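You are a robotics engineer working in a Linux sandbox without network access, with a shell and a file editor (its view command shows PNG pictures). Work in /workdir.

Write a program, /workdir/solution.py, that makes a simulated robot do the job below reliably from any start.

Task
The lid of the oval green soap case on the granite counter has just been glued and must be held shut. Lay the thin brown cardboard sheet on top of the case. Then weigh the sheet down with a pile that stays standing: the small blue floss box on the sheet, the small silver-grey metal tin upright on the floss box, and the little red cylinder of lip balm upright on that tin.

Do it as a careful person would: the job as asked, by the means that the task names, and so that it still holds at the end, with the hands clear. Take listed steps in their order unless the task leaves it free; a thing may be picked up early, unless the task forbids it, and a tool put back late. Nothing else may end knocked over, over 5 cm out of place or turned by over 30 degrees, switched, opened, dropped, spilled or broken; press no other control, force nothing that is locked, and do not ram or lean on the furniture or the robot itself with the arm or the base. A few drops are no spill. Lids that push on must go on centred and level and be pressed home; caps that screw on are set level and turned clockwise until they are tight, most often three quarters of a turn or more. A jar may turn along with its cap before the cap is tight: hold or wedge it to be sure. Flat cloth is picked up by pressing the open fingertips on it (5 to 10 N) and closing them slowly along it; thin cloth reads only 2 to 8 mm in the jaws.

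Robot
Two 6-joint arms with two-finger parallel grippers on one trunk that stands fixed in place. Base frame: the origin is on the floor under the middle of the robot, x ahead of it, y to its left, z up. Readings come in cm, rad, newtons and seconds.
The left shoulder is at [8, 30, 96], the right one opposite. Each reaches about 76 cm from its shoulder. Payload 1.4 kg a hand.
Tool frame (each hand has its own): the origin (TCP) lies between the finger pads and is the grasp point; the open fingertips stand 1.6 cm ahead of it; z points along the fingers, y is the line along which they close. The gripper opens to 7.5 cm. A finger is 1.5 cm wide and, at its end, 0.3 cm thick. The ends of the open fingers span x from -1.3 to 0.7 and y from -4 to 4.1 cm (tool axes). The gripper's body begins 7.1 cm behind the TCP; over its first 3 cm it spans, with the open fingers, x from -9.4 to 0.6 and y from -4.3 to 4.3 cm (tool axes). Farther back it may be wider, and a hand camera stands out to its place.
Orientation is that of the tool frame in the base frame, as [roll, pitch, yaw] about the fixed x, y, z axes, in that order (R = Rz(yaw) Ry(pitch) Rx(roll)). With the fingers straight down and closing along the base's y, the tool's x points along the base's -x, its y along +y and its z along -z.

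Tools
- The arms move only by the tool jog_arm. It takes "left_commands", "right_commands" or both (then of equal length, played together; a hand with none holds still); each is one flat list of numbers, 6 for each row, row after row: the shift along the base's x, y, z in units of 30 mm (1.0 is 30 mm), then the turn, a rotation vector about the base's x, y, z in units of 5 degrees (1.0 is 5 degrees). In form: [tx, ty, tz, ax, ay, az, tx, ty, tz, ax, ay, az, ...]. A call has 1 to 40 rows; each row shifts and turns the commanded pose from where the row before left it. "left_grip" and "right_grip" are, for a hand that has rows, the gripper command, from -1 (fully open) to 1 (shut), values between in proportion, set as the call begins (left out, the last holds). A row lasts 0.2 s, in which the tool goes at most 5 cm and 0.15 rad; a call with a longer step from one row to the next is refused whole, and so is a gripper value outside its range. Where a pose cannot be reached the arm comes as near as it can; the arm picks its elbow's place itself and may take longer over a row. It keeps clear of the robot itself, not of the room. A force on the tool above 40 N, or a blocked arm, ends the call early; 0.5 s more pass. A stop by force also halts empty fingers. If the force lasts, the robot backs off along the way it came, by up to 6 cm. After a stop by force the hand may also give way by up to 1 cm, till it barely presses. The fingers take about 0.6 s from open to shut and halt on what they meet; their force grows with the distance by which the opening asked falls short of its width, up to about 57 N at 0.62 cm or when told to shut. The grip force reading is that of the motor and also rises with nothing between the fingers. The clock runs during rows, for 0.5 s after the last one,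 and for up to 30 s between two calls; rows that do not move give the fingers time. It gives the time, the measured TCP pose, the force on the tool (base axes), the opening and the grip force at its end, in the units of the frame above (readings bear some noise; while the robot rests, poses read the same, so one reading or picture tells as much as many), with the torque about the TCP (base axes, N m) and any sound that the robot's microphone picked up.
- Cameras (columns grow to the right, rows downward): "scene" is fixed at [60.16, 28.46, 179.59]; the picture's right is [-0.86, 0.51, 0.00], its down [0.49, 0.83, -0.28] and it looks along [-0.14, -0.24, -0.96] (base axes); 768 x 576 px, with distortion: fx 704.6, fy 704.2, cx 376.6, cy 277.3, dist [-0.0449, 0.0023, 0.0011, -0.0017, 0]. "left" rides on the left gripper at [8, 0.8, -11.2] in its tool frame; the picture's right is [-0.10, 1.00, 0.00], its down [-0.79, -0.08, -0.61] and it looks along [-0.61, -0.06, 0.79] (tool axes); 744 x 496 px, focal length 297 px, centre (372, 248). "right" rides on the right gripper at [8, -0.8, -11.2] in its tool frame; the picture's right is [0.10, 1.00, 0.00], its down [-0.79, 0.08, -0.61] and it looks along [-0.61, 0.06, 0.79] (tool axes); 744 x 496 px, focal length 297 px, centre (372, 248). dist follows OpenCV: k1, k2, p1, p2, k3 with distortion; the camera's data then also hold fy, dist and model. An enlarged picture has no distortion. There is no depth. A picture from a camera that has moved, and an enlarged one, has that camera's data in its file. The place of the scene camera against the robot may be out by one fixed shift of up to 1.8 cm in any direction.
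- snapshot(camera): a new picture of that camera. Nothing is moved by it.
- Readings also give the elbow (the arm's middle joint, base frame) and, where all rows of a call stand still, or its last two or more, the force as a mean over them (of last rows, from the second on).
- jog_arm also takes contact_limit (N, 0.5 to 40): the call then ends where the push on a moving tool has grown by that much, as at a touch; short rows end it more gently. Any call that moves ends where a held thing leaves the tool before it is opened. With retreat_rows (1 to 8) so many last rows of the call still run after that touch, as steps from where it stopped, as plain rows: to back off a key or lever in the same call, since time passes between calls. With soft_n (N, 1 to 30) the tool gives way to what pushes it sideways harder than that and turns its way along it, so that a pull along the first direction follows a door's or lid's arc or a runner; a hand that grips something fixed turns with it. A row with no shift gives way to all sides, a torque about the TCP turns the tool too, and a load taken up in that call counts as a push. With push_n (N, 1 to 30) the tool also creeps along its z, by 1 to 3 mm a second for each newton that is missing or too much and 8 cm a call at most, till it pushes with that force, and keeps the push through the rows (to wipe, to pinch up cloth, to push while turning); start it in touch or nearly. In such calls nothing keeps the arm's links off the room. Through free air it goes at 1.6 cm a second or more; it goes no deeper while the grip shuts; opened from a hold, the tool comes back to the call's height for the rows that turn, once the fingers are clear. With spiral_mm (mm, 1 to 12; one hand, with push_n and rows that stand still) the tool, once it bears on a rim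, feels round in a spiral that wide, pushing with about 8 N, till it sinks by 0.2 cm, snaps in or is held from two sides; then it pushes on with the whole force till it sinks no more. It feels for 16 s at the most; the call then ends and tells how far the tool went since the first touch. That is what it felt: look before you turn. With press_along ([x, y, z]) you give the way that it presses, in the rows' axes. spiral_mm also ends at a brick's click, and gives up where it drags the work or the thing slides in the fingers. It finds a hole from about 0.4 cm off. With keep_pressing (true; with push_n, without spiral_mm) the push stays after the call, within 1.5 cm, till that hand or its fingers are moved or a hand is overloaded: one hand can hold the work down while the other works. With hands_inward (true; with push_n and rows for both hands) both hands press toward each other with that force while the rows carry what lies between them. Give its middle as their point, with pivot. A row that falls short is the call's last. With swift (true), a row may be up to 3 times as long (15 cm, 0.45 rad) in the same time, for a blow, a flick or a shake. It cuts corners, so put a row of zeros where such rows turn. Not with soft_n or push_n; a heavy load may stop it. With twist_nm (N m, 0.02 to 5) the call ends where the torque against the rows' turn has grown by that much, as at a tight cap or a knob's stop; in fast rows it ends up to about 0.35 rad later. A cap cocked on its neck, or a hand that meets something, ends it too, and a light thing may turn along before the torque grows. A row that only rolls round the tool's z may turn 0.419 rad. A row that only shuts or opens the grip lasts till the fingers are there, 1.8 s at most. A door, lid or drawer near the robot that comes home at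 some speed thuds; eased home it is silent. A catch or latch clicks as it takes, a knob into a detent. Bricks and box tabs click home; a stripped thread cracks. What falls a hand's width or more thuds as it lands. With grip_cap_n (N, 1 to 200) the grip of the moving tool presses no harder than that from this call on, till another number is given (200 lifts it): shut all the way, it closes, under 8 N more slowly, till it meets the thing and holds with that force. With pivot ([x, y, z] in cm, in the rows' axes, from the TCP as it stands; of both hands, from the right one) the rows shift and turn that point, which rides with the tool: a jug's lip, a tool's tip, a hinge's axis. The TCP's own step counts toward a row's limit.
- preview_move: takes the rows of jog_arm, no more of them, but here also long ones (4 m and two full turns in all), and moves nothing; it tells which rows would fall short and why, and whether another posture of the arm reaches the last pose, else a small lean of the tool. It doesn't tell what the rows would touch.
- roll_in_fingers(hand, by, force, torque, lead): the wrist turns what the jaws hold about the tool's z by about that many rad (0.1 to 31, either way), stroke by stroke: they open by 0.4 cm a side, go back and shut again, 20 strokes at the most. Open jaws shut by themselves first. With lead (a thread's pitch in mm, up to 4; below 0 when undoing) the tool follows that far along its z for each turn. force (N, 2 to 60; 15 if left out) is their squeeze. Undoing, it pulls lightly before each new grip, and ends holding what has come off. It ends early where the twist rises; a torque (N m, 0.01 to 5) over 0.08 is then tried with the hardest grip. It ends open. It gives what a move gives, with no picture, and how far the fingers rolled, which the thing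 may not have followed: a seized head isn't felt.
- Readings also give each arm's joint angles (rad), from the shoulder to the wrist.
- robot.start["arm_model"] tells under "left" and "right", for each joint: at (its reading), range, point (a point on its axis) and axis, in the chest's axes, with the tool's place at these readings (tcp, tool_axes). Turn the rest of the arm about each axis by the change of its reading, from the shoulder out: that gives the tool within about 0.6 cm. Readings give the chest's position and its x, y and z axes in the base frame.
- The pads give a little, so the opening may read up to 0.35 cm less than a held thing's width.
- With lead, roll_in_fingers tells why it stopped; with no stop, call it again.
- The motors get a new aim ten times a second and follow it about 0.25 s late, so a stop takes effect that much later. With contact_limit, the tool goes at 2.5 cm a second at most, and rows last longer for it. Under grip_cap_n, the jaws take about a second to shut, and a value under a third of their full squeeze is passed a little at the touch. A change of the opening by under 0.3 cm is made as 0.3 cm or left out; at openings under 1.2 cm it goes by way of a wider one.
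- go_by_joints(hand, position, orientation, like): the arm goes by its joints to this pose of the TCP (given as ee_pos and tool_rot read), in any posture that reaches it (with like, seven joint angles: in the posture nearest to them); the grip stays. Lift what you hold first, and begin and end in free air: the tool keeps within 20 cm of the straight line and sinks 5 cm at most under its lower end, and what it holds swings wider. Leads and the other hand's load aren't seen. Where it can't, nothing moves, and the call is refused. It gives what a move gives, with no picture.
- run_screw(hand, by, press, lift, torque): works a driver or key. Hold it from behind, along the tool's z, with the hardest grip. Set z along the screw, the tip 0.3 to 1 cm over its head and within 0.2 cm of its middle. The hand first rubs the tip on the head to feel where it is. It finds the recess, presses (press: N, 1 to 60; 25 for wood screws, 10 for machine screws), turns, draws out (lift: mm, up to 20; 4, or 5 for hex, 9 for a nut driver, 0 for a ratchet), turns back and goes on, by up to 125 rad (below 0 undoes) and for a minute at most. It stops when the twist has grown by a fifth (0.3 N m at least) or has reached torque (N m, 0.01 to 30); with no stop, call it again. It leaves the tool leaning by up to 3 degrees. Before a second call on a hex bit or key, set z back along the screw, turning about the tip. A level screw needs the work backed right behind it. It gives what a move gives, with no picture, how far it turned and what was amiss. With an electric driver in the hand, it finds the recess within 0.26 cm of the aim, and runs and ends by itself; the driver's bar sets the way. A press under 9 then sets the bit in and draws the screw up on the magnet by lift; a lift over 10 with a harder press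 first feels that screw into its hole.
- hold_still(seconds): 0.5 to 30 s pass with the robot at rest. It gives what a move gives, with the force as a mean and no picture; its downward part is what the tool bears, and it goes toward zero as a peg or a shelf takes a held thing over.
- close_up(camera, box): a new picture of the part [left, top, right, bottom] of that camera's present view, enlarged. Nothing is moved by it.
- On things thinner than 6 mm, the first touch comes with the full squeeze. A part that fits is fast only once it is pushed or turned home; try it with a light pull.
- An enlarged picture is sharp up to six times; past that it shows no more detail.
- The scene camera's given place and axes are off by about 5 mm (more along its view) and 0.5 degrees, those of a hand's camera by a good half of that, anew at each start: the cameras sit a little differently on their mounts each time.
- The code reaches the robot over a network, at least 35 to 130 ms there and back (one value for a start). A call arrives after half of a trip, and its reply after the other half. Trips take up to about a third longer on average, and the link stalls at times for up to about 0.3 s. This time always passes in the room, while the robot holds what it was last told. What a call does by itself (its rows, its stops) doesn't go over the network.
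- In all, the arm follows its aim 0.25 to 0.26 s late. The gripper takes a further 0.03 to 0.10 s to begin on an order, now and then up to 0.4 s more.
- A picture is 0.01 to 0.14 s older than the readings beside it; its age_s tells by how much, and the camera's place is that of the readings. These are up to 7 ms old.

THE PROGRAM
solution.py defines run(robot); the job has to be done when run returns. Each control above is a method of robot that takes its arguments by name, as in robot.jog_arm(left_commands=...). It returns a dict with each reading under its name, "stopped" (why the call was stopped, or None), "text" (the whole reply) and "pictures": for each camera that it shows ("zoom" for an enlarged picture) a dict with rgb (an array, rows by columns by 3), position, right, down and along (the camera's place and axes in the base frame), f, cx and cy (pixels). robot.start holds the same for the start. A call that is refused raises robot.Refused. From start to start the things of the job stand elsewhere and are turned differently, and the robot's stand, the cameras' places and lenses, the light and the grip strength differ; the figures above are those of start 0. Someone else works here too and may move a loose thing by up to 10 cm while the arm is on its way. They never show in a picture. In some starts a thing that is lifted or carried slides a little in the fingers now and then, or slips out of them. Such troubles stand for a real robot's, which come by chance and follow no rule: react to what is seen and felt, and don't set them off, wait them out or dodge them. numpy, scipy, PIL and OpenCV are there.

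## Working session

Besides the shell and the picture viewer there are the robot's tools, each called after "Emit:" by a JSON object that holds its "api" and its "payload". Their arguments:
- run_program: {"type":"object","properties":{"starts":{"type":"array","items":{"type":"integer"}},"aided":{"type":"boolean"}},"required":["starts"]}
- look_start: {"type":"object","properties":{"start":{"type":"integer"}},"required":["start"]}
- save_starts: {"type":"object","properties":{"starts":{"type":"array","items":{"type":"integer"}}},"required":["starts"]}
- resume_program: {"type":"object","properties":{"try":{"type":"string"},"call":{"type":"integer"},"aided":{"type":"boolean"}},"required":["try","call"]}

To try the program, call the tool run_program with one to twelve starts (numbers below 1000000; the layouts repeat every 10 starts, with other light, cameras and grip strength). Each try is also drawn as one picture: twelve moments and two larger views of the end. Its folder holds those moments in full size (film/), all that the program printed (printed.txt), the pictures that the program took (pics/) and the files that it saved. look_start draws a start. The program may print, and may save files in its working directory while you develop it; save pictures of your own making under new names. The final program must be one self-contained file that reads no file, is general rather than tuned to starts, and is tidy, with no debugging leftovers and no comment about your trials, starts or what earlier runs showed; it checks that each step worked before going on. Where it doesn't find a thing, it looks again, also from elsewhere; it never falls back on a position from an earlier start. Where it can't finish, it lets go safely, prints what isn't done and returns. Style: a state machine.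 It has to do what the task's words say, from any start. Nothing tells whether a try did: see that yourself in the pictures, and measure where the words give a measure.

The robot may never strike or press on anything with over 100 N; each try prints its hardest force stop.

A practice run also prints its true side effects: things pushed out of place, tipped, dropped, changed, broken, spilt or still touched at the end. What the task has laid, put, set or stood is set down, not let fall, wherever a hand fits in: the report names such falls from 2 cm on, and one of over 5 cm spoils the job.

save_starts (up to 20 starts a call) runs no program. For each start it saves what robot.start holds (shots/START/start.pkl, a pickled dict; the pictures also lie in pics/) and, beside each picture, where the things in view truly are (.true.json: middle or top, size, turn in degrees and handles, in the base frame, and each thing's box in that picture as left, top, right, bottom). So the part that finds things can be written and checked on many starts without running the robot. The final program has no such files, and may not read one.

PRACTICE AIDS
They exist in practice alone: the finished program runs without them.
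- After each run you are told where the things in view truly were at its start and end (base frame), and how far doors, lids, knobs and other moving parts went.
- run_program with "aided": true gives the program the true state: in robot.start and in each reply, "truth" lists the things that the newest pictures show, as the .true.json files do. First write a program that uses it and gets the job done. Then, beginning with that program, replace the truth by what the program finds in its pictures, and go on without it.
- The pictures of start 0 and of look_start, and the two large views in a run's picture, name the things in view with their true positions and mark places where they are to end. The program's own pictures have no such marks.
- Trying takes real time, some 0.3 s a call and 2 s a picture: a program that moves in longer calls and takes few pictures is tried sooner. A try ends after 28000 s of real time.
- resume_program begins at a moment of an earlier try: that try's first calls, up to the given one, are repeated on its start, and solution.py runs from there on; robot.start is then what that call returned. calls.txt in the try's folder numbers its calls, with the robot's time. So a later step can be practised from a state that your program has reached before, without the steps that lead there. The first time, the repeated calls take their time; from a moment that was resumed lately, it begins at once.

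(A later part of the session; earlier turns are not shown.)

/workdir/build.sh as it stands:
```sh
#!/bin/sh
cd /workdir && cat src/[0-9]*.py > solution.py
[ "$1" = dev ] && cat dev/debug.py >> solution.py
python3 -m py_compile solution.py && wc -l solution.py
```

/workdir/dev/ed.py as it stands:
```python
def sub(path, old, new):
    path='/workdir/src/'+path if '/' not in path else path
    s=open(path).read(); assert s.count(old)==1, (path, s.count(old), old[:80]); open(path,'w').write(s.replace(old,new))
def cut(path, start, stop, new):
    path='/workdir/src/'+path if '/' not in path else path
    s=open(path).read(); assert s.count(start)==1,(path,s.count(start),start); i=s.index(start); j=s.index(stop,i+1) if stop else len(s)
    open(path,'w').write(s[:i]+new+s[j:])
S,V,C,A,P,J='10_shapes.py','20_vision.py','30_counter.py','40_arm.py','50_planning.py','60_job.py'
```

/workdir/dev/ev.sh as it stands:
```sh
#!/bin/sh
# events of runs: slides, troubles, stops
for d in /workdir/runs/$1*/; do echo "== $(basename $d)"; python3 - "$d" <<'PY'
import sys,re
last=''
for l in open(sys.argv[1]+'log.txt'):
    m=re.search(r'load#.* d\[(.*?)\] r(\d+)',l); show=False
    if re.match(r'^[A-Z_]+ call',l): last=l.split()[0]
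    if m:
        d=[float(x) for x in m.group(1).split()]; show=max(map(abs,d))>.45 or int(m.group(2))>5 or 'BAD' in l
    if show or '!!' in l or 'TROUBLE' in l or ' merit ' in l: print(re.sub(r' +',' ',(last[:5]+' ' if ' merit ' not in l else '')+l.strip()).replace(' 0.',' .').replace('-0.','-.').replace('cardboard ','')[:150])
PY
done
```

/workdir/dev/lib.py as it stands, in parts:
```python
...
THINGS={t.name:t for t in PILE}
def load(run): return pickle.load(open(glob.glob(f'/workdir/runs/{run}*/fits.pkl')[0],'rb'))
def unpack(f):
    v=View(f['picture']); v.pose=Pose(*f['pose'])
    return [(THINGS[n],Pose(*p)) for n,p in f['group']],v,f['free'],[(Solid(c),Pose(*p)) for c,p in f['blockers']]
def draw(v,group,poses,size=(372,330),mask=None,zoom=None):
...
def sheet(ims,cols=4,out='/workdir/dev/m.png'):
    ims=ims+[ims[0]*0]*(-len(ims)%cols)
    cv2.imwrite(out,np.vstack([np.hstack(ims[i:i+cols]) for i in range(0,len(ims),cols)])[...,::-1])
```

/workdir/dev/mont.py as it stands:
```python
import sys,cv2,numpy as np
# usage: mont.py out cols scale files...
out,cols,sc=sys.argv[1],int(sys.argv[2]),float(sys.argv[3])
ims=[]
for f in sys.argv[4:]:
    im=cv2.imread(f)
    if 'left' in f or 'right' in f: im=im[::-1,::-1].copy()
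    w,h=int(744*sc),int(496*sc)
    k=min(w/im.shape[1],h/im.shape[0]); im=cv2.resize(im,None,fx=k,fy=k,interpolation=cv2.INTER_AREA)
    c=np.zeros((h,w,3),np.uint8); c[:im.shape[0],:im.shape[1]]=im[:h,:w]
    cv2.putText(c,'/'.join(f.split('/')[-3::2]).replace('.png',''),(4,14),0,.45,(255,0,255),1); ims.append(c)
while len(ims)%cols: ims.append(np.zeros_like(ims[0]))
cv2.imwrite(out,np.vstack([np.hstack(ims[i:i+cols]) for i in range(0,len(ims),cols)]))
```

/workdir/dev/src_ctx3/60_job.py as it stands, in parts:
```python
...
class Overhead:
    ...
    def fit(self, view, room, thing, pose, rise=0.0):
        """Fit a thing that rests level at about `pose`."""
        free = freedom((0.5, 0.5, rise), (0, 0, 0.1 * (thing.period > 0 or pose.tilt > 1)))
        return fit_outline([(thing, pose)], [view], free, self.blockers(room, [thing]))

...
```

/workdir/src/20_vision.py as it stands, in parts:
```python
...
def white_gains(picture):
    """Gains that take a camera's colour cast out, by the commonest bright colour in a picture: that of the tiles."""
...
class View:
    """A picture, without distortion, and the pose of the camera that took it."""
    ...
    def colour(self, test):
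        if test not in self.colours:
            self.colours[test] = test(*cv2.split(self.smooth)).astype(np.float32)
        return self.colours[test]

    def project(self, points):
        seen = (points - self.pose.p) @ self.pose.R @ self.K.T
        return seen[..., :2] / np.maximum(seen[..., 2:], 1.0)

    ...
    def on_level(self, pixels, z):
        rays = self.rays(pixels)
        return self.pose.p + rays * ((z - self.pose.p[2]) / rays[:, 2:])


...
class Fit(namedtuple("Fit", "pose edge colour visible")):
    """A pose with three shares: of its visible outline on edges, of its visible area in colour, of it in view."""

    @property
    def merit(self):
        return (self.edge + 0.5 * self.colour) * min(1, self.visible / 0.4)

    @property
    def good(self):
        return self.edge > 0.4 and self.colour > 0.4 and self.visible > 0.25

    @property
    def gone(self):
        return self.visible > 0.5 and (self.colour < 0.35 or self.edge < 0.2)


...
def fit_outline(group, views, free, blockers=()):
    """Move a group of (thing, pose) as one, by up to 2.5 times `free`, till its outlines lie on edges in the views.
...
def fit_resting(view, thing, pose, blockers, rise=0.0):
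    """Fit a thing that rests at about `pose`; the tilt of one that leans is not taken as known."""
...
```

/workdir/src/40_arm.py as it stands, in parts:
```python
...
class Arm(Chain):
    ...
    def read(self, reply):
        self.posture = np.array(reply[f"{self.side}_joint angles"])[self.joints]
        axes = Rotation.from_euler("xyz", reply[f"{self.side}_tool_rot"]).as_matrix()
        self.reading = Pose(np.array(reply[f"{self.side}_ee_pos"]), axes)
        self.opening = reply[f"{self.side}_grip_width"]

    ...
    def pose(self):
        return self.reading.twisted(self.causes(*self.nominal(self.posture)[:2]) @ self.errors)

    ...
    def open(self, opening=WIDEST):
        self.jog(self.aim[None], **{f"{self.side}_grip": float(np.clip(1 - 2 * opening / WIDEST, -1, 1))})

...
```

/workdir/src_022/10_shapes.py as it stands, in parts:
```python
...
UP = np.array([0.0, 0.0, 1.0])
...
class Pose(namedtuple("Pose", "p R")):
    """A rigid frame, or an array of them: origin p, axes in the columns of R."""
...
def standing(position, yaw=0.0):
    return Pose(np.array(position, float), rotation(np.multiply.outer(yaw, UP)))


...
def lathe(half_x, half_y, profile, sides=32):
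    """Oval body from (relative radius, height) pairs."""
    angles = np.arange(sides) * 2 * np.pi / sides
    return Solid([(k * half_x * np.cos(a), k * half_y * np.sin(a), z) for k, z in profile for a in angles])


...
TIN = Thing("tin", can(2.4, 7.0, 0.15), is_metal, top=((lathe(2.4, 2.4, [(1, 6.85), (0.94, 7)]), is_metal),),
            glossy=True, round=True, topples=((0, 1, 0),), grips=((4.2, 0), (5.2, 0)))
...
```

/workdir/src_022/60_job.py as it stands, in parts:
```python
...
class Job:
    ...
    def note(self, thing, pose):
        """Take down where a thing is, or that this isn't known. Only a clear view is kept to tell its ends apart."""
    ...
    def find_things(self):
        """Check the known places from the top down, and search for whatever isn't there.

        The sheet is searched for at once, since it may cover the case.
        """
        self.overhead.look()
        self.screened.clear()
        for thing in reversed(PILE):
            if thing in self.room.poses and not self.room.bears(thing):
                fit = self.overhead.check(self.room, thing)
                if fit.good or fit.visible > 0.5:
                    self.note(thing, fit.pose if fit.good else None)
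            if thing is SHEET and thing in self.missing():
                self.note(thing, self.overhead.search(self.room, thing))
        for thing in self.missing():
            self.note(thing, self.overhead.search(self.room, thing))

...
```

View /workdir/runs/022_start419/film.png

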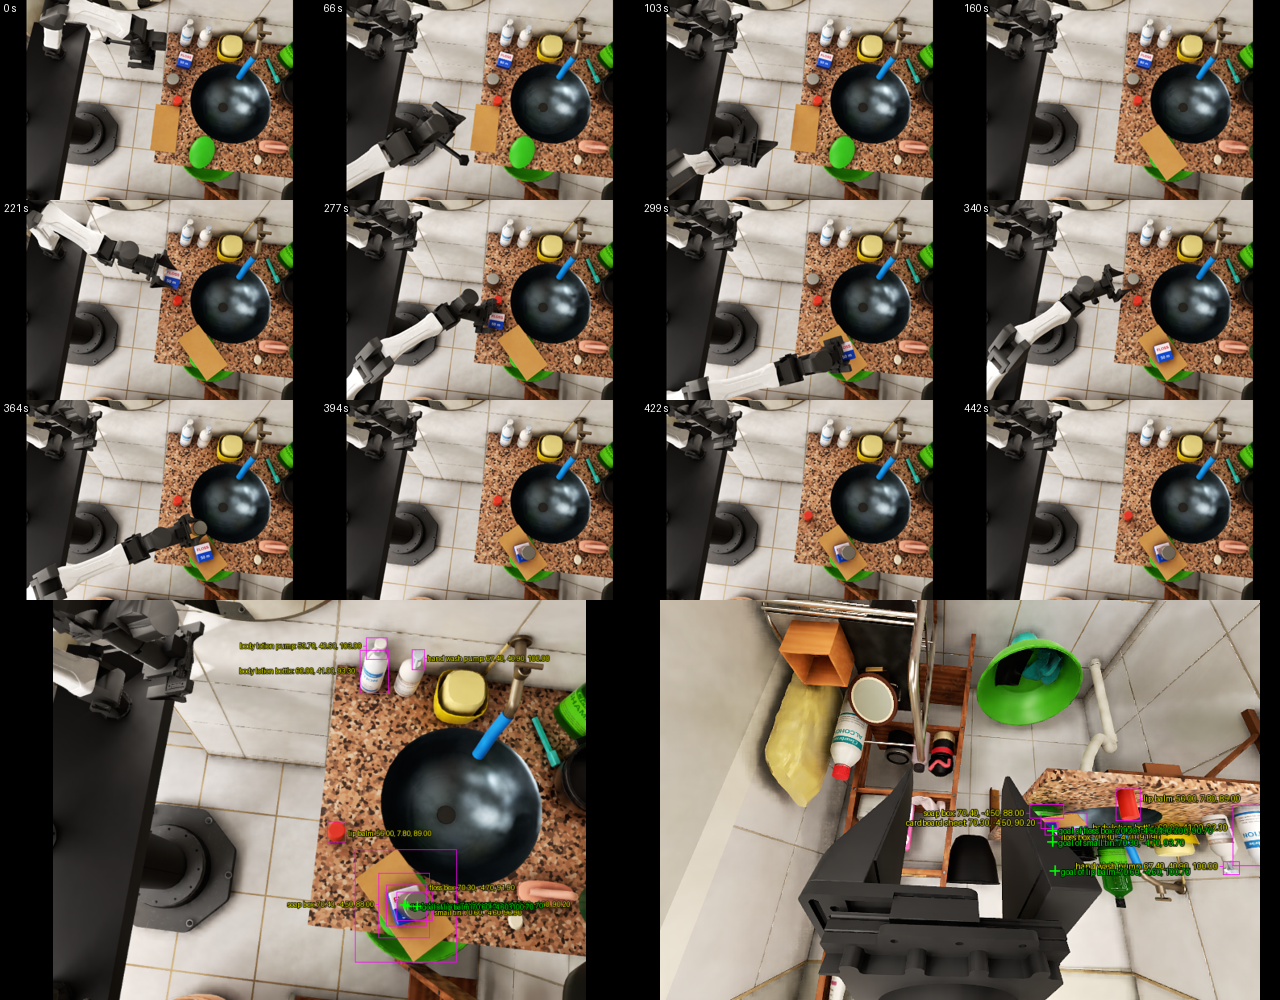

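```bash
cd /workdir; ls runs/022_start419 runs/022_start419/pics | head -20; ls runs/022_start419/pics | wc -l; tail -75 runs/022_start419/calls.txt | cut -c1-110
```

```text
runs/022_start419:
calls.txt
film
film.png
pics
printed.txt
solution.py

runs/022_start419/pics:
000_left.json
000_left.png
000_right.json
000_right.png
000_scene.json
000_scene.png
004_left.json
004_left.png
008_right.json
008_right.png
009_scene.json
360
207 335.1 s snapshot
208 338.0 s jog_arm
209 339.4 s jog_arm
210 339.5 s snapshot
211 339.7 s snapshot
212 342.8 s jog_arm
213 342.9 s snapshot
214 343.1 s snapshot
215 347.2 s jog_arm
216 349.4 s jog_arm
217 351.4 s jog_arm
218 351.5 s snapshot
219 355.3 s jog_arm
220 355.4 s snapshot
221 356.2 s snapshot
222 359.3 s jog_arm
223 359.4 s snapshot
224 360.2 s snapshot
225 363.2 s jog_arm
226 363.4 s snapshot
227 364.1 s snapshot
228 366.5 s jog_arm
229 366.6 s snapshot
230 367.3 s snapshot
231 369.6 s jog_arm
232 369.7 s snapshot
233 370.5 s snapshot
234 370.8 s snapshot
235 371.6 s snapshot
236 374.3 s jog_arm
237 374.4 s snapshot
238 375.1 s snapshot
239 377.6 s jog_arm
240 379.2 s jog_arm
241 380.2 s jog_arm
242 380.3 s snapshot
243 380.5 s snapshot
244 382.0 s jog_arm
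245 383.6 s jog_arm
246 387.4 s jog_arm
247 387.5 s snapshot
248 393.4 s jog_arm
249 393.5 s snapshot
250 393.7 s close_up
251 394.1 s close_up
252 401.1 s jog_arm
253 407.4 s jog_arm
254 407.5 s snapshot
255 407.6 s snapshot
256 409.0 s jog_arm
257 412.2 s jog_arm
258 412.4 s snapshot
259 412.5 s close_up
260 412.7 s close_up
261 412.8 s close_up
262 413.1 s close_up
263 414.4 s close_up
264 415.6 s close_up
265 416.3 s close_up
266 422.2 s jog_arm
267 422.4 s snapshot
268 422.5 s close_up
269 422.7 s close_up
270 422.8 s close_up
271 430.8 s snapshot
272 430.9 s close_up
273 431.1 s close_up
274 431.2 s close_up
275 431.4 s close_up
276 432.8 s close_up
277 434.0 s close_up
278 441.1 s snapshot
279 441.3 s close_up
280 441.5 s close_up
281 441.6 s close_up
```

```bash
cd /workdir && ls runs/022_start419/pics | grep png | tail -36 | tr '\n' ' '; cat runs/022_start419/pics/260_zoom.json; cd runs/022_start419/pics; python3 /workdir/dev/mont.py /workdir/dev/m.png 4 0.5 251_zoom.png 258_scene.png 259_zoom.png 260_zoom.png 261_zoom.png 262_zoom.png 263_zoom.png 264_zoom.png 265_zoom.png 268_zoom.png 269_zoom.png 270_zoom.png
```

```text
252_scene.png 253_right.png 254_scene.png 256_right.png 257_scene.png 261_right.png 262_scene.png 266_right.png 268_scene.png 269_zoom.png 270_zoom.png 273_right.png 274_scene.png 277_scene.png 278_zoom.png 279_zoom.png 280_zoom.png 281_zoom.png 282_zoom.png 283_zoom.png 284_zoom.png 286_scene.png 287_zoom.png 288_zoom.png 289_zoom.png 290_scene.png 291_zoom.png 292_zoom.png 293_zoom.png 294_zoom.png 295_zoom.png 296_zoom.png 297_scene.png 298_zoom.png 299_zoom.png 300_zoom.png cat: runs/022_start419/pics/260_zoom.json: No such file or directory
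[ WARN:0@0.009] global loadsave.cpp:275 findDecoder imread_('251_zoom.png'): can't open/read file: check file path/integrity
Traceback (most recent call last):
  File "/workdir/dev/mont.py", line 9, in <module>
    k=min(w/im.shape[1],h/im.shape[0]); im=cv2.resize(im,None,fx=k,fy=k,interpolation=cv2.INTER_AREA)
            ^^^^^^^^
AttributeError: 'NoneType' object has no attribute 'shape'
```

View /workdir/dev/m.png

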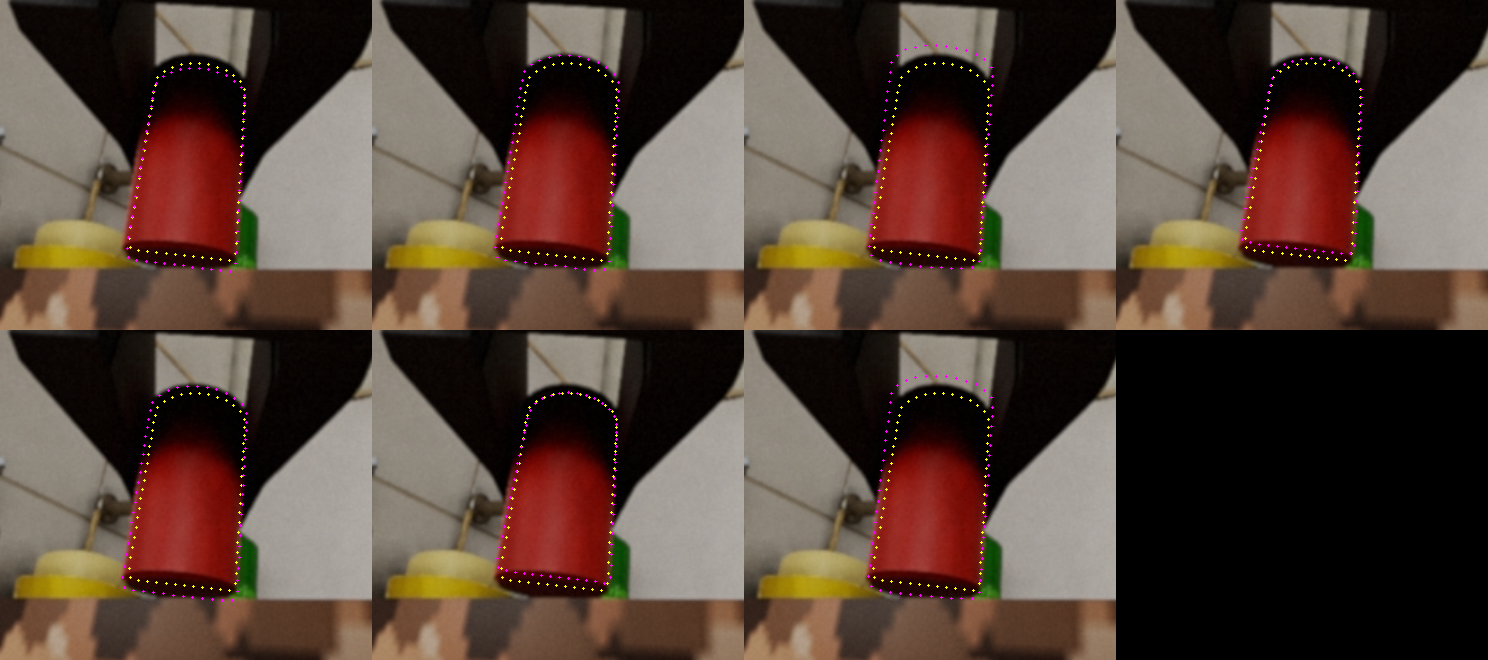

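```bash
cd /workdir/runs/022_start419/pics; cat 279_zoom.json | tr -d ' \n' | cut -c1-600; python3 /workdir/dev/mont.py /workdir/dev/m.png 4 0.5 270_zoom.png 277_scene.png 278_zoom.png 279_zoom.png 280_zoom.png 281_zoom.png 282_zoom.png 283_zoom.png 284_zoom.png 287_zoom.png 288_zoom.png 289_zoom.png
```

```text
{"position":[52.61,-6.26,185.07],"right":[0.9928,0.1194,0.0],"down":[0.1166,-0.9695,-0.2156],"along":[-0.0257,0.2141,-0.9765],"f":1742.6,"cx":23.7,"cy":-117.5,"age_s":0.079}
```

View /workdir/dev/m.png

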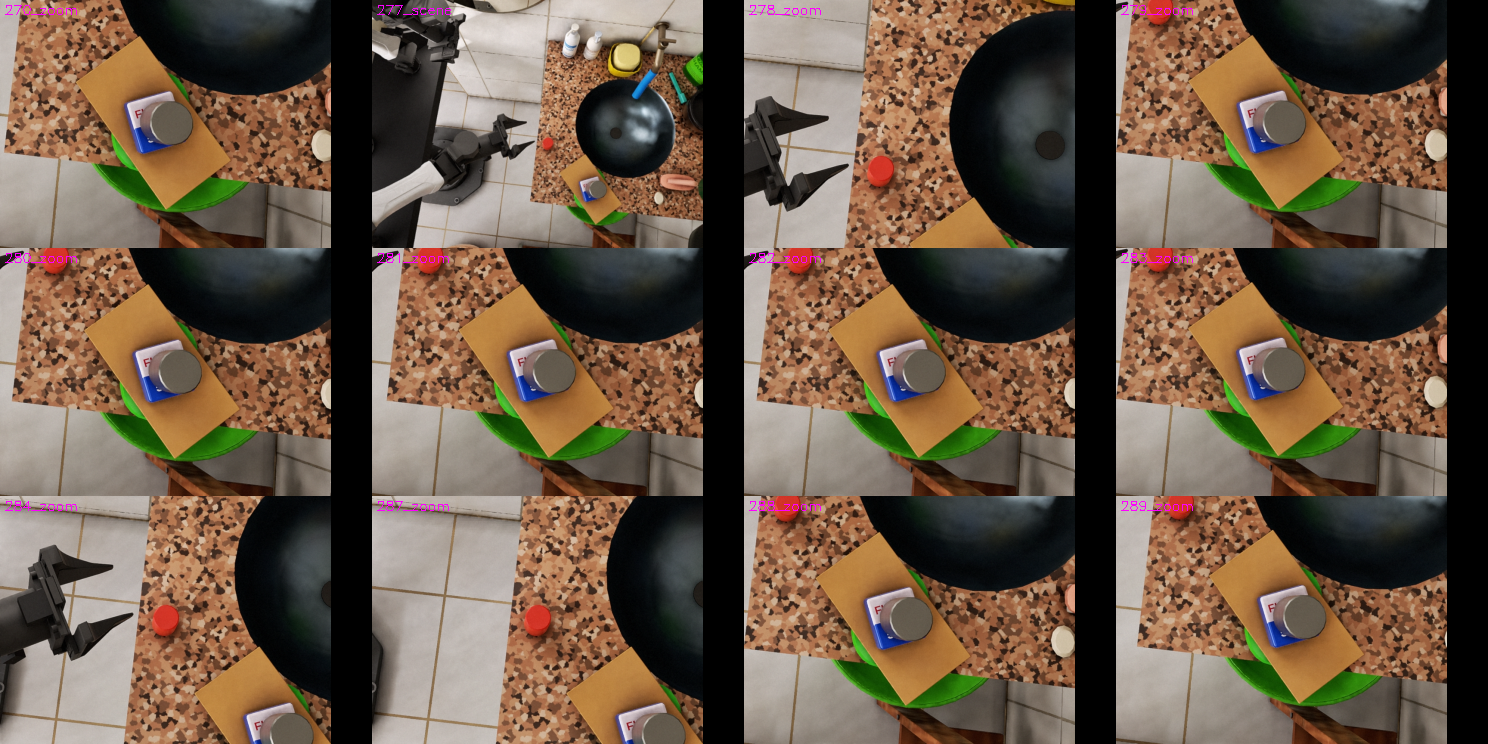

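```bash
cd /workdir && cat > dev/t44.py <<'E'
exec(open('/workdir/dev/lib.py').read())
D='/workdir/runs/022_start419/pics/'
def pic(n):
    p=json.load(open(D+n+'.json')); p['rgb']=cv2.imread(D+n+'.png')[...,::-1]; return p
gains=white_gains(pic('000_scene')); print(gains)
ims=[]
for n in ('270_zoom','279_zoom','283_zoom','288_zoom'):
    v=View(pic(n),gains)
    for z in (92.4,93.4,94.4):
        c=v.on_level(np.array([[376.,283.]]),z+7)[0]
        ft=fit_resting(v,TIN,standing([c[0],c[1],z]),[])
        print(n,z,ft.pose.p,f'e{ft.edge:.2f} c{ft.colour:.2f} v{ft.visible:.2f}')
    px=v.project(ft.pose(7*UP)); print(v.smooth[int(px[1]),int(px[0])])
    ims+= [draw(v,[(TIN,ft.pose)],[ft.pose]),draw(v,[(TIN,ft.pose)],[ft.pose],mask=is_metal)]
sheet(ims)
E
python3 dev/t44.py
```

```text
[0.96 1.   1.04]
270_zoom 92.4 [70.17 -5.02 92.4 ] e0.51 c1.00 v1.00
270_zoom 93.4 [69.99 -4.98 93.4 ] e0.49 c1.00 v1.00
270_zoom 94.4 [69.76 -4.99 94.4 ] e0.33 c1.00 v1.00
[95.27 89.46 78.57]
279_zoom 92.4 [70.14 -5.   92.4 ] e0.46 c1.00 v1.00
279_zoom 93.4 [69.95 -5.01 93.4 ] e0.44 c1.00 v1.00
279_zoom 94.4 [69.66 -5.   94.4 ] e0.35 c1.00 v1.00
[96.08 91.88 80.88]
283_zoom 92.4 [70.13 -4.96 92.4 ] e0.49 c1.00 v1.00
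283_zoom 93.4 [70.   -4.98 93.4 ] e0.44 c1.00 v1.00
283_zoom 94.4 [69.77 -4.99 94.4 ] e0.36 c1.00 v1.00
[95.55 90.62 82.43]
288_zoom 92.4 [70.12 -4.96 92.4 ] e0.58 c1.00 v1.00
288_zoom 93.4 [69.97 -4.99 93.4 ] e0.51 c1.00 v1.00
288_zoom 94.4 [69.75 -4.99 94.4 ] e0.26 c1.00 v1.00
[95.93 90.16 80.07]
```

View /workdir/dev/m.png

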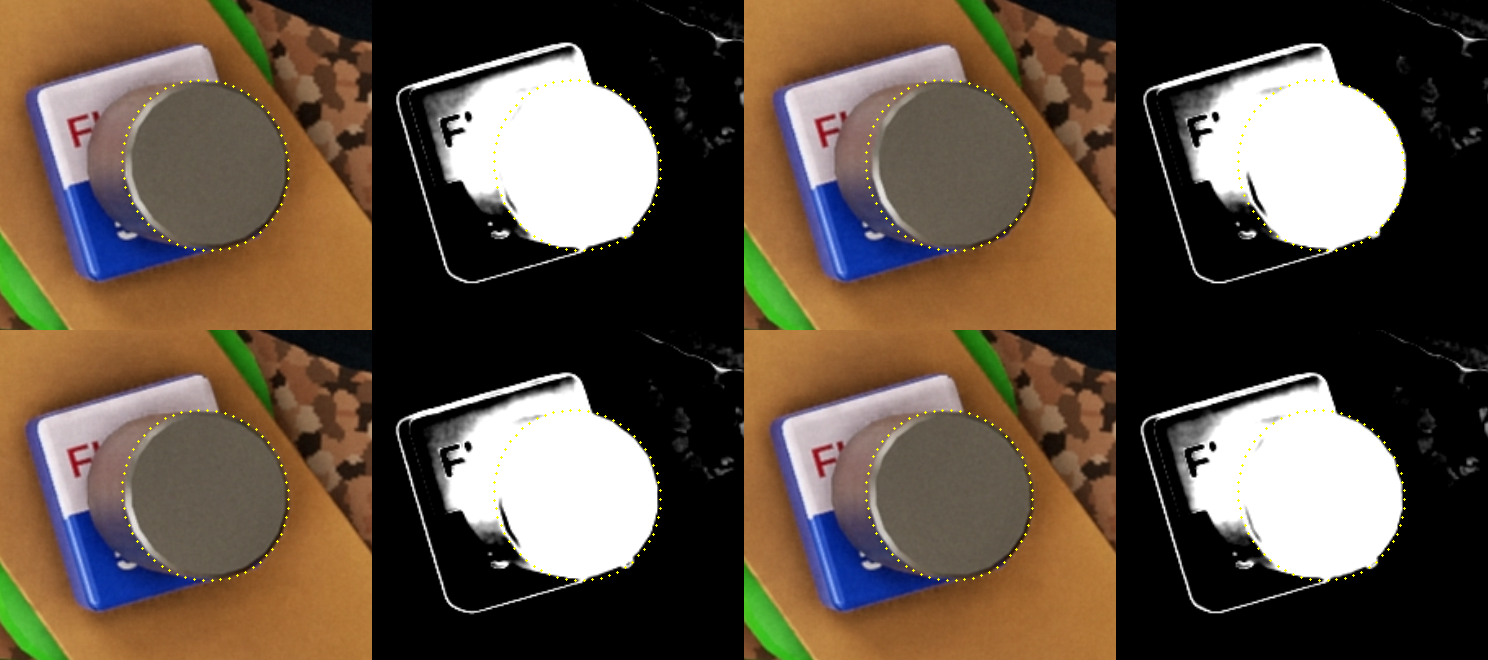

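```bash
cd /workdir && cat > dev/t45.py <<'E'
exec(open('/workdir/dev/lib.py').read())
# edge scores of the tin's lid in close-ups, for several lid models; and not-good, not-gone checks of all things
cases=[]
for d in sorted(glob.glob('/workdir/runs/01[5-9]_start*')+glob.glob('/workdir/runs/02[01]_start*')):
    run=d.split('/')[-1]; F=load(run); got={}
    for k,f in enumerate(F):
        n=f['group'][0][0]
        if f['kind']!='zoom' or n not in THINGS or f['state'] not in ('survey','recover'): continue
        ft=Fit(Pose(*f['fit'][0]),*f['fit'][1:]); g,v,free,bl=unpack(f)
        if n=='tin' and ft.pose.tilt<.1 and ft.colour>.9 and ft.visible>.9 and ft.edge>.25:
            high=ft.pose.p[2]>min(Pose(*p).p[2] for c,p in f['blockers'][:3])+5
            got.setdefault(high,(run,k,g,v,free,bl,high))
    cases+=got.values()
print(len(cases))
for name,prof in dict(now=[(1,6.85),(.94,7)],a=[(.985,6.85),(.94,7)],b=[(.97,6.85),(.94,7)],c=[(.955,6.9),(.94,7)],d=[(.985,6.9),(.92,7)],e=[(.97,6.7),(.97,6.9)]).items():
    TIN.top=((lathe(2.4,2.4,prof),is_metal),)
    E=np.array([(fit_outline(g,[v],free,bl).edge,h) for run,k,g,v,free,bl,h in cases])
    print(name,*[f"{'pile' if h else 'counter'} n{int((E[:,1]==h).sum())} {np.percentile(E[E[:,1]==h,0],[0,10,50,90]).round(2)}" for h in (0,1)])
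E
python3 dev/t45.py
```

```text
61
now counter n35 [0.44 0.61 0.74 0.83] pile n26 [0.42 0.49 0.62 0.83]
a counter n35 [0.5  0.53 0.64 0.84] pile n26 [0.43 0.48 0.59 0.72]
b counter n35 [0.41 0.48 0.59 0.76] pile n26 [0.44 0.48 0.58 0.64]
c counter n35 [0.31 0.38 0.54 0.68] pile n26 [0.31 0.4  0.53 0.63]
d counter n35 [0.51 0.55 0.64 0.8 ] pile n26 [0.41 0.49 0.59 0.72]
e counter n35 [0.41 0.53 0.63 0.79] pile n26 [0.43 0.5  0.59 0.69]
```

```bash
cd /workdir && python3 - <<'E'
exec(open('dev/ed.py').read())
sub(V,'''    @property
    def gone(self):
''','''    @property
    def faint(self):
        """All in colour, though with few clear edges, as against a background of the same colour."""
        return self.edge > 0.2 and self.colour > 0.9 and self.visible > 0.5

    @property
    def gone(self):
''')
sub(J,'''                if fit.good or fit.visible > 0.5:
                    self.note(thing, fit.pose if fit.good else None)
''','''                if fit.good or fit.faint and fit.pose.p[2] > self.room.counter.z + 1:
                    self.note(thing, fit.pose)
                elif fit.visible > 0.5:
                    self.note(thing, None)
''')
E
./build.sh dev
cat > dev/t46.py <<'E'
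exec(open('/workdir/dev/lib.py').read())
# would a tin that has gone from the floss box be kept?  fit the tin on the bare piled floss box in recorded close-ups
out=[]
for d in sorted(glob.glob('/workdir/runs/01[5-9]_start*')+glob.glob('/workdir/runs/02[01]_start*')):
    F=load(d.split('/')[-1])
    for k,f in enumerate(F):
        if f['kind']=='zoom' and f['group'][0][0]=='floss box' and f['state']=='survey' and f['fit'][1]>.5:
            p=Pose(*f['fit'][0]); g,v,free,bl=unpack(f)
            if p.p[2]>min(Pose(*q).p[2] for c,q in f['blockers'][:3])+3 and p.tilt<.1:
                ft=fit_resting(v,TIN,standing(p(3*UP)),[]); out.append((ft.edge,ft.colour,ft.good,ft.faint)); break
out=np.array(out); print(len(out),'max edge, colour',out[:,:2].max(0),'good',out[:,2].sum(),'faint',out[:,3].sum()); print(out[out[:,2:].any(1)])
E
python3 dev/t46.py
```

```text
1997 solution.py
34 max edge, colour [0.35 0.28] good 0.0 faint 0.0
[]
```

View /workdir/runs/022_start411/film.png

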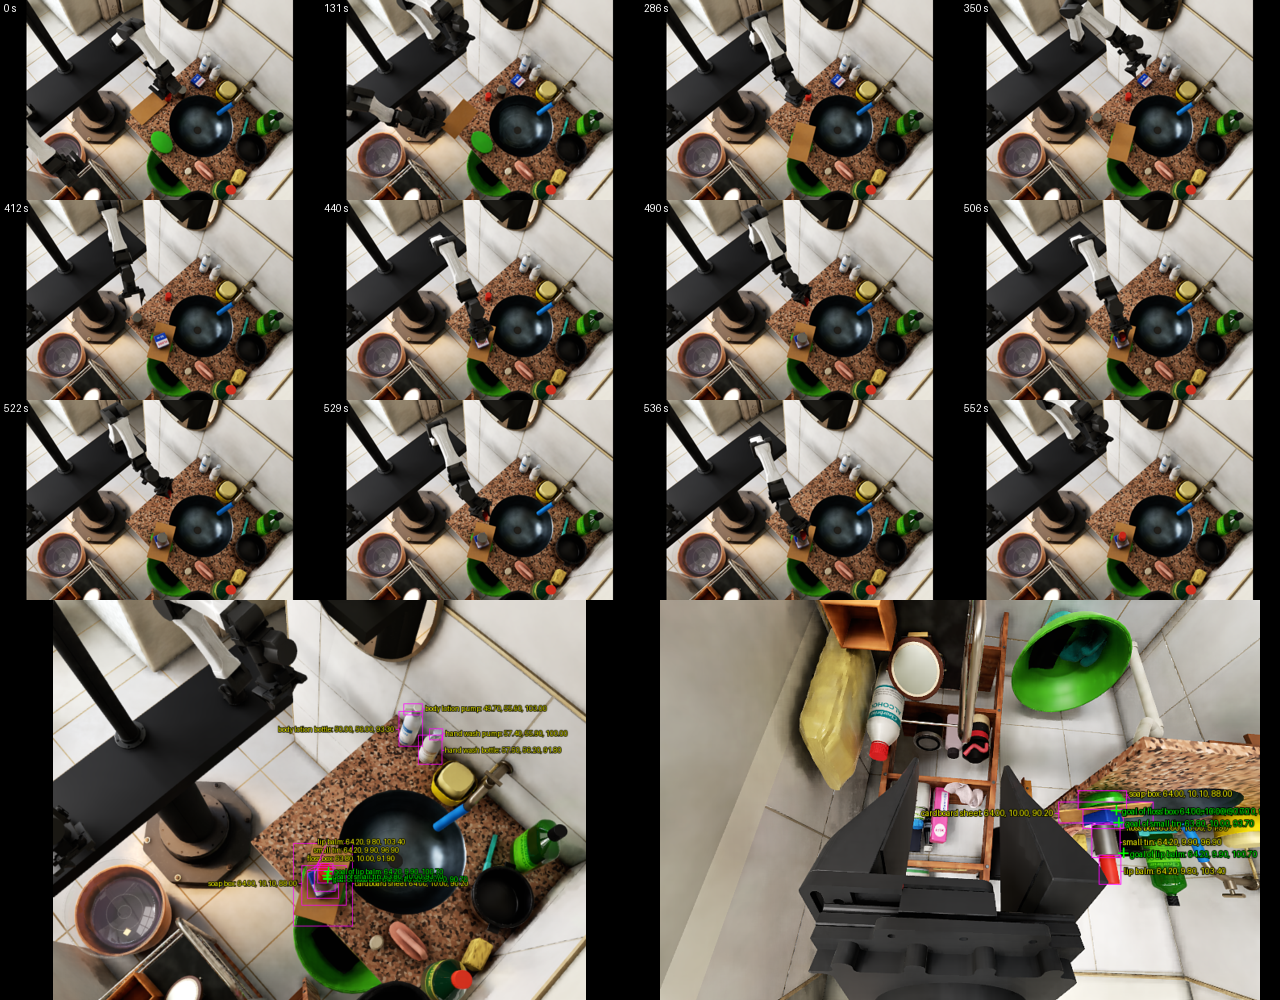

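View /workdir/runs/022_start412/film.png

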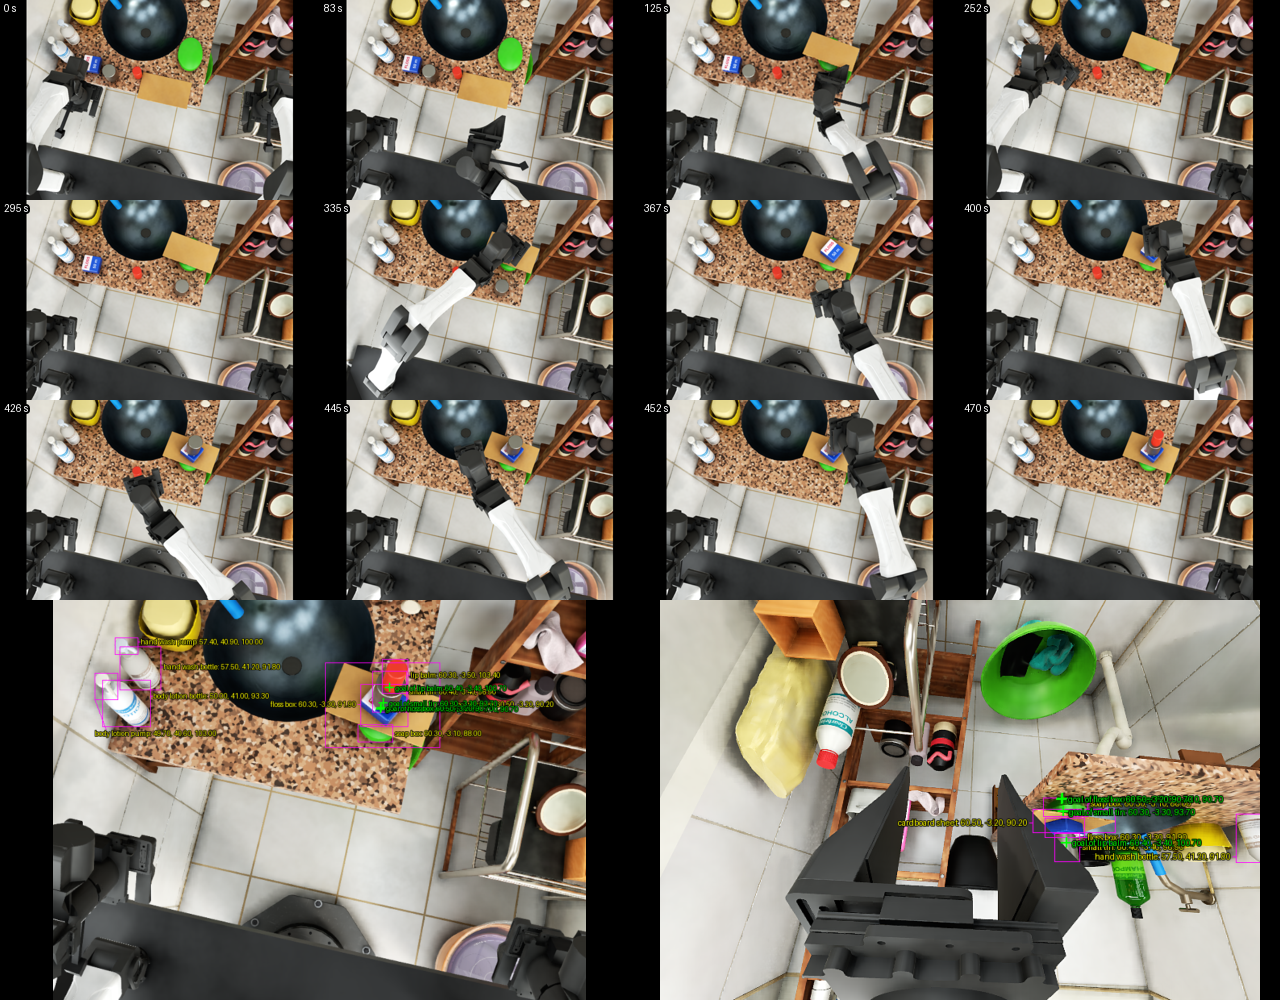

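Emit:
{"api": "run_program", "payload": {"starts": [419,411], "aided": true}}

```text
start 419: the program ran to its end; ended at 462 s after 294 calls; force stops 0; side effects: none; picture: runs/023_start419/film.png
truly, at the start (base frame, cm): cardboard sheet middle [55.5, 3.2, 86.2], turned -90.0 degrees; soap box middle [70.4, -4.5, 88.0], turned -109.0 degrees; floss box middle [60.5, 31.9, 87.5], turned -10.0 degrees; small tin middle [56.3, 21.9, 89.5], turned 6.0 degrees; lip balm middle [59.0, 14.1, 89.0], turned -90.0 degrees; body lotion bottle middle [60.0, 41.0, 93.3], turned -40.0 degrees; body lotion pump middle [59.7, 40.6, 103.0], slid to -0.0 (shut 0.0, open 1.3); hand wash bottle middle [67.5, 41.2, 91.8], turned -10.0 degrees; hand wash pump middle [67.4, 40.9, 100.0], slid to -0.0 (shut 0.0, open 1.3); soap tub middle [78.5, 38.6, 89.0], turned -90.0 degrees; round soap cake middle [78.5, 38.6, 90.5], turned -90.0 degrees
truly, at the end (base frame, cm): cardboard sheet middle [70.4, -4.4, 90.2], turned -48.0 degrees; soap box middle [70.4, -4.5, 88.0], turned -109.0 degrees; floss box middle [70.2, -4.4, 91.9], turned -68.0 degrees; small tin middle [70.8, -4.4, 96.9], turned -4.0 degrees; lip balm middle [70.5, -4.3, 103.4], turned -87.0 degrees; body lotion pump middle [59.7, 40.6, 103.0], slid to -0.0 (shut 0.0, open 1.3); body lotion bottle middle [60.0, 41.0, 93.3], turned -40.0 degrees; hand wash pump middle [67.4, 40.9, 100.0], slid to -0.0 (shut 0.0, open 1.3)
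truly, parts that move: body lotion pump slides from 0 (shut) to 13 (open) mm: -0 at the start, -0 to -0 on the way, -0 at the end; hand wash pump slides from 0 (shut) to 13 (open) mm: -0 at the start, -0 to -0 on the way, -0 at the end; washbasin tap turns from 0 (shut) to 120 (open) degrees: 0 at the start, 0 to 0 on the way, 0 at the end
The pile stands on the soap case.
stacked 5 setbacks 0 detours 1 calls 294 real 784s

start 411: the program ran to its end; ended at 759 s after 404 calls; force stops 0; side effects: floss box tipped; floss box was dropped, not set down; picture: runs/023_start411/film.png
truly, at the start (base frame, cm): cardboard sheet middle [45.5, 18.2, 86.2], turned -90.0 degrees; soap box middle [64.0, 10.1, 88.0], turned 179.0 degrees; floss box middle [53.3, 48.0, 87.5], turned -86.0 degrees; small tin middle [51.9, 36.1, 89.5], turned 13.0 degrees; lip balm middle [49.0, 29.1, 89.0], turned -90.0 degrees; body lotion bottle middle [50.0, 56.0, 93.3], turned -40.0 degrees; body lotion pump middle [49.7, 55.6, 103.0], slid to -0.0 (shut 0.0, open 1.3); hand wash bottle middle [57.5, 56.2, 91.8], turned -10.0 degrees; hand wash pump middle [57.4, 55.9, 100.0], slid to -0.0 (shut 0.0, open 1.3); stand mirror glass middle [56.5, -37.5, 58.5], turned to 0.0 degrees (shut -30.0, open 45.0); soap tub middle [68.5, 53.6, 89.0], turned -90.0 degrees; round soap cake middle [68.5, 53.6, 90.5], turned -90.0 degrees; cleaning alcohol bottle middle [64.5, -45.2, 64.4], turned -100.0 degrees; bag of rags middle [60.8, -54.8, 66.5]; wooden box middle [46.5, -48.2, 55.0], turned -87.0 degrees; stand mirror middle [56.3, -37.5, 54.3], turned -82.0 degrees
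truly, at the end (base frame, cm): cardboard sheet middle [63.9, 10.3, 90.2], turned -66.0 degrees; soap box middle [64.0, 10.1, 88.0], turned 179.0 degrees; floss box middle [70.4, 27.8, 75.8], turned 83.0 degrees; small tin middle [47.3, 9.0, 89.5], turned 32.0 degrees; lip balm middle [49.0, 29.3, 89.0], turned -89.0 degrees; body lotion pump middle [49.7, 55.6, 103.0], slid to -0.0 (shut 0.0, open 1.3); body lotion bottle middle [50.0, 56.0, 93.3], turned -40.0 degrees; hand wash pump middle [57.4, 55.9, 100.0], slid to -0.0 (shut 0.0, open 1.3); hand wash bottle middle [57.5, 56.2, 91.8], turned -10.0 degrees
truly, parts that move: body lotion pump slides from 0 (shut) to 13 (open) mm: -0 at the start, -0 to -0 on the way, -0 at the end; hand wash pump slides from 0 (shut) to 13 (open) mm: -0 at the start, -0 to -0 on the way, -0 at the end; stand mirror glass turns from -30 (shut) to 45 (open) degrees: 0 at the start, 0 to 0 on the way, 0 at the end; washbasin tap turns from 0 (shut) to 120 (open) degrees: 0 at the start, 0 to 0 on the way, 0 at the end
GRASP: the tin is no longer where it was
CARRY: the left arm was stopped: stopped in row 5 (left hand): the held thing left the tool; the commanded pose is now the measured one
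CARRY: the left arm was stopped: stopped in row 6 (left hand): the held thing left the tool; the commanded pose is now the measured one
CARRY: the left arm was stopped: stopped in row 13 (left hand): the held thing left the tool; the commanded pose is now the measured one
Not to be seen: floss box
Not to be seen: floss box
Not to be seen: floss box
Not on the pile: floss box, tin, lip balm
stacked 2 setbacks 4 detours 2 calls 404 real 1290s
```

```bash
cd /workdir && sh dev/ev.sh 023_start411 | cut -c1-170; grep -n "load#\|^[A-Z_]* call\|opening\|!!" runs/023_start411/log.txt | sed -n '/merit/,$p;1,200p' | awk 'NR>32' | uniq | sed 's/  */ /g' | cut -c1-140 | head -110
```

```text
== 023_start411
sheet right merit -1.93 yaw 20 pitch 78 spot [64.3 7.72 88.13] goal tilt 3 grip [-7.5 5. 1.1]
tin left merit -.22 yaw -30 pitch 50 spot [47.2 6.68 84.13] goal tilt 0 grip [0. . 4.2]
GRASP TROUBLE the tin is no longer where it was
tin left merit -.30 yaw 50 pitch 40 spot [47.2 6.68 84.13] goal tilt 0 grip [0. . 4.2]
CARRY !! stopped stopped in row 5 (left hand): the held thing left the tool; the commanded pose is now the measured one
CARRY !! at [52.44 33.63 95.6 ] opening .0 over counter 11.5
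CARRY TROUBLE the left arm was stopped: stopped in row 5 (left hand): the held thing left the tool; the commanded pose is now the measured one
tin left merit -.50 yaw -50 pitch 50 spot [47.2 6.68 84.13] goal tilt 0 grip [0. . 4.2]
floss box left merit -1.53 yaw 94 pitch 50 spot [64.27 7.93 88.53] goal tilt 0 grip [0. . 2.3]
CARRY !! stopped stopped in row 6 (left hand): the held thing left the tool; the commanded pose is now the measured one
CARRY !! at [53.26 45.47 93.26] opening .0 over counter 9.1
CARRY TROUBLE the left arm was stopped: stopped in row 6 (left hand): the held thing left the tool; the commanded pose is now the measured one
floss box left merit -1.64 yaw 14 pitch 80 spot [52.32 43.16 84.13] goal tilt 0 grip [0. 1.2 2.3]
ALIGN load#573 t=464 at [51.3 43.3 87.7] d[-. -.1 1. ] r0 e0.42 c0.16 BAD tilt 0 w5.76 g13.7 true 1 [-.1 -2.2 -.7]
SET_D load#582 t=471 at [51.5 43.4 86.5] d[0. . .] r0 e0.00 c0.00 BAD tilt 2 w5.76 g13.8 true 1 [ .1 -2.3 -1.6]
floss box left merit -.84 yaw -4 pitch 55 spot [64.27 7.93 88.53] goal tilt 0 grip [0. . 2.3]
CARRY !! stopped stopped in row 13 (left hand): the held thing left the tool; the commanded pose is now the measured one
CARRY !! at [51.71 24.51 98.38] opening .0 over counter 14.3
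CARRY TROUBLE the left arm was stopped: stopped in row 13 (left hand): the held thing left the tool; the commanded pose is now the measured one
178: !! stopped stopped in row 5 (left hand): the held thing left the tool; the commanded pose is now the measured one
179: !! at [52.44 33.63 95.6 ] opening 0.0 over counter 11.5
181:RECOVER call 147 t=257
188:SURVEY call 154 t=262
194:PLAN call 160 t=267
196:REACH call 160 t=267
218:GRASP call 173 t=314
227: load#343 t=322 at [52.2 33.4 89.9] d[-0. -0. 0.2] r0 e0.60 c0.86 tilt 1 w4.69 g14.4 true 1 [ 0.1 -2.3 -1.6]
228: opening 4.69
229:CARRY call 179 t=322
231: load#344 t=327 at [52.2 31.2 96.9] d[ 0. -0. -0.] r0 e0.71 c0.87 tilt 3 w4.69 g15.0 true 3 [ 0. -2.3 -1.7]
235: load#354 t=330 at [50.1 21.6 97.5] d[-0. 0. 0.] r0 e0.76 c0.82 tilt 7 w4.69 g14.4 true 7 [ 0.1 -2.4 -1.6]
237: load#364 t=333 at [49.5 13.6 94.4] d[ 0. -0. 0.] r0 e0.76 c0.88 tilt 6 w4.69 g14.8 true 6 [ 0.1 -2.4 -1.6]
240: load#374 t=336 at [47.3 6.7 91.3] d[-0. 0. -0.1] r0 e0.74 c0.83 tilt 0 w4.69 g14.6 true 0 [ 0.1 -2.4 -1.7]
243:ALIGN call 191 t=336
245: load#384 t=336 at [47.3 6.7 91.2] d[ 0. -0. -0.] r0 e0.74 c0.86 tilt 0 w4.69 g14.6 true 0 [ 0.1 -2.4 -1.8]
250: load#394 t=339 at [47.3 6.7 89.6] d[-0. 0. 0.1] r0 e0.66 c0.81 tilt 0 w4.69 g14.1 true 0 [ 0.1 -2.3 -1.7]
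253:SET_DOWN call 196 t=339
258: load#404 t=347 at [47.5 6.5 88.1] d[ 0. -0. 0.] r0 e0.57 c0.78 tilt 1 w4.69 g14.1 true 0 [ 0.1 -2.4 -1.7]
261:RELEASE call 202 t=347
264:SURVEY call 206 t=354
270:PLAN call 212 t=358
272:REACH call 212 t=358
282:GRASP call 224 t=377
291: load#463 t=387 at [53.6 45.8 88.2] d[ 0. -0.1 0. ] r0 e0.79 c1.00 tilt 1 w6.16 g15.0 true 1 [ 0.2 -2.1 -1.8]
292: opening 6.16
293:CARRY call 233 t=387
294: !! stopped stopped in row 6 (left hand): the held thing left the tool; the commanded pose is now the measured one
295: !! at [53.26 45.47 93.26] opening 0.0 over counter 9.1
297:RECOVER call 234 t=391
306:SURVEY call 241 t=396
317:PLAN call 247 t=406
319:REACH call 247 t=406
330:GRASP call 259 t=447
334: load#545 t=453 at [51.3 46. 88.2] d[ 0. -0. 0.3] r0 e0.59 c0.73 tilt 0 w5.76 g13.9 true 0 [ 0.4 -2.3 -1.5]
335: opening 5.76
336:CARRY call 264 t=453
338: load#546 t=456 at [47.3 43.4 90.8] d[-0.2 -0. -0.1] r0 e0.68 c0.93 tilt 1 w5.76 g14.1 true 0 [ 0. -2.2 -1.7]
341: load#555 t=460 at [51.1 43.2 89.3] d[-0. -0. -0.] r0 e0.62 c0.83 tilt 0 w5.76 g14.1 true 0 [ 0. -2.4 -1.8]
344:ALIGN call 270 t=460
346: load#564 t=460 at [51.1 43.2 89.3] d[-0. -0. -0.] r0 e0.62 c0.83 tilt 0 w5.76 g14.1 true 0 [ 0. -2.4 -1.8]
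351: load#573 t=464 at [51.3 43.3 87.7] d[-0. -0.1 1. ] r0 e0.42 c0.16 BAD tilt 0 w5.76 g13.7 true 1 [-0.1 -2.2 -0.7]
353:SET_DOWN call 275 t=464
358: load#582 t=471 at [51.5 43.4 86.5] d[0. 0. 0.] r0 e0.00 c0.00 BAD tilt 2 w5.76 g13.8 true 1 [ 0.1 -2.3 -1.6]
359:RELEASE call 281 t=471
362:SURVEY call 285 t=478
368:PLAN call 291 t=482
370:REACH call 291 t=482
388:GRASP call 302 t=500
396: load#640 t=506 at [52.7 43.2 88. ] d[-0. -0. -0.3] r0 e0.65 c1.00 tilt 1 w5.76 g14.9 true 3 [ 0.3 -2.3 -1.9]
397: opening 5.76
398:CARRY call 307 t=506
400: load#641 t=511 at [52.2 34.7 94.4] d[-0.1 0. 0. ] r0 e0.61 c1.00 tilt 1 w5.76 g14.9 true 3 [ 0.2 -2.4 -2. ]
404: !! stopped stopped in row 13 (left hand): the held thing left the tool; the commanded pose is now the measured one
405: !! at [51.71 24.51 98.38] opening 0.0 over counter 14.3
407:RECOVER call 311 t=516
418:SURVEY call 319 t=521
428:SEARCH call 326 t=528
529:SURVEY call 348 t=606
539:SEARCH call 354 t=606
633:SURVEY call 376 t=684
643:SEARCH call 382 t=684
712:GIVE_UP call 404 t=758
```

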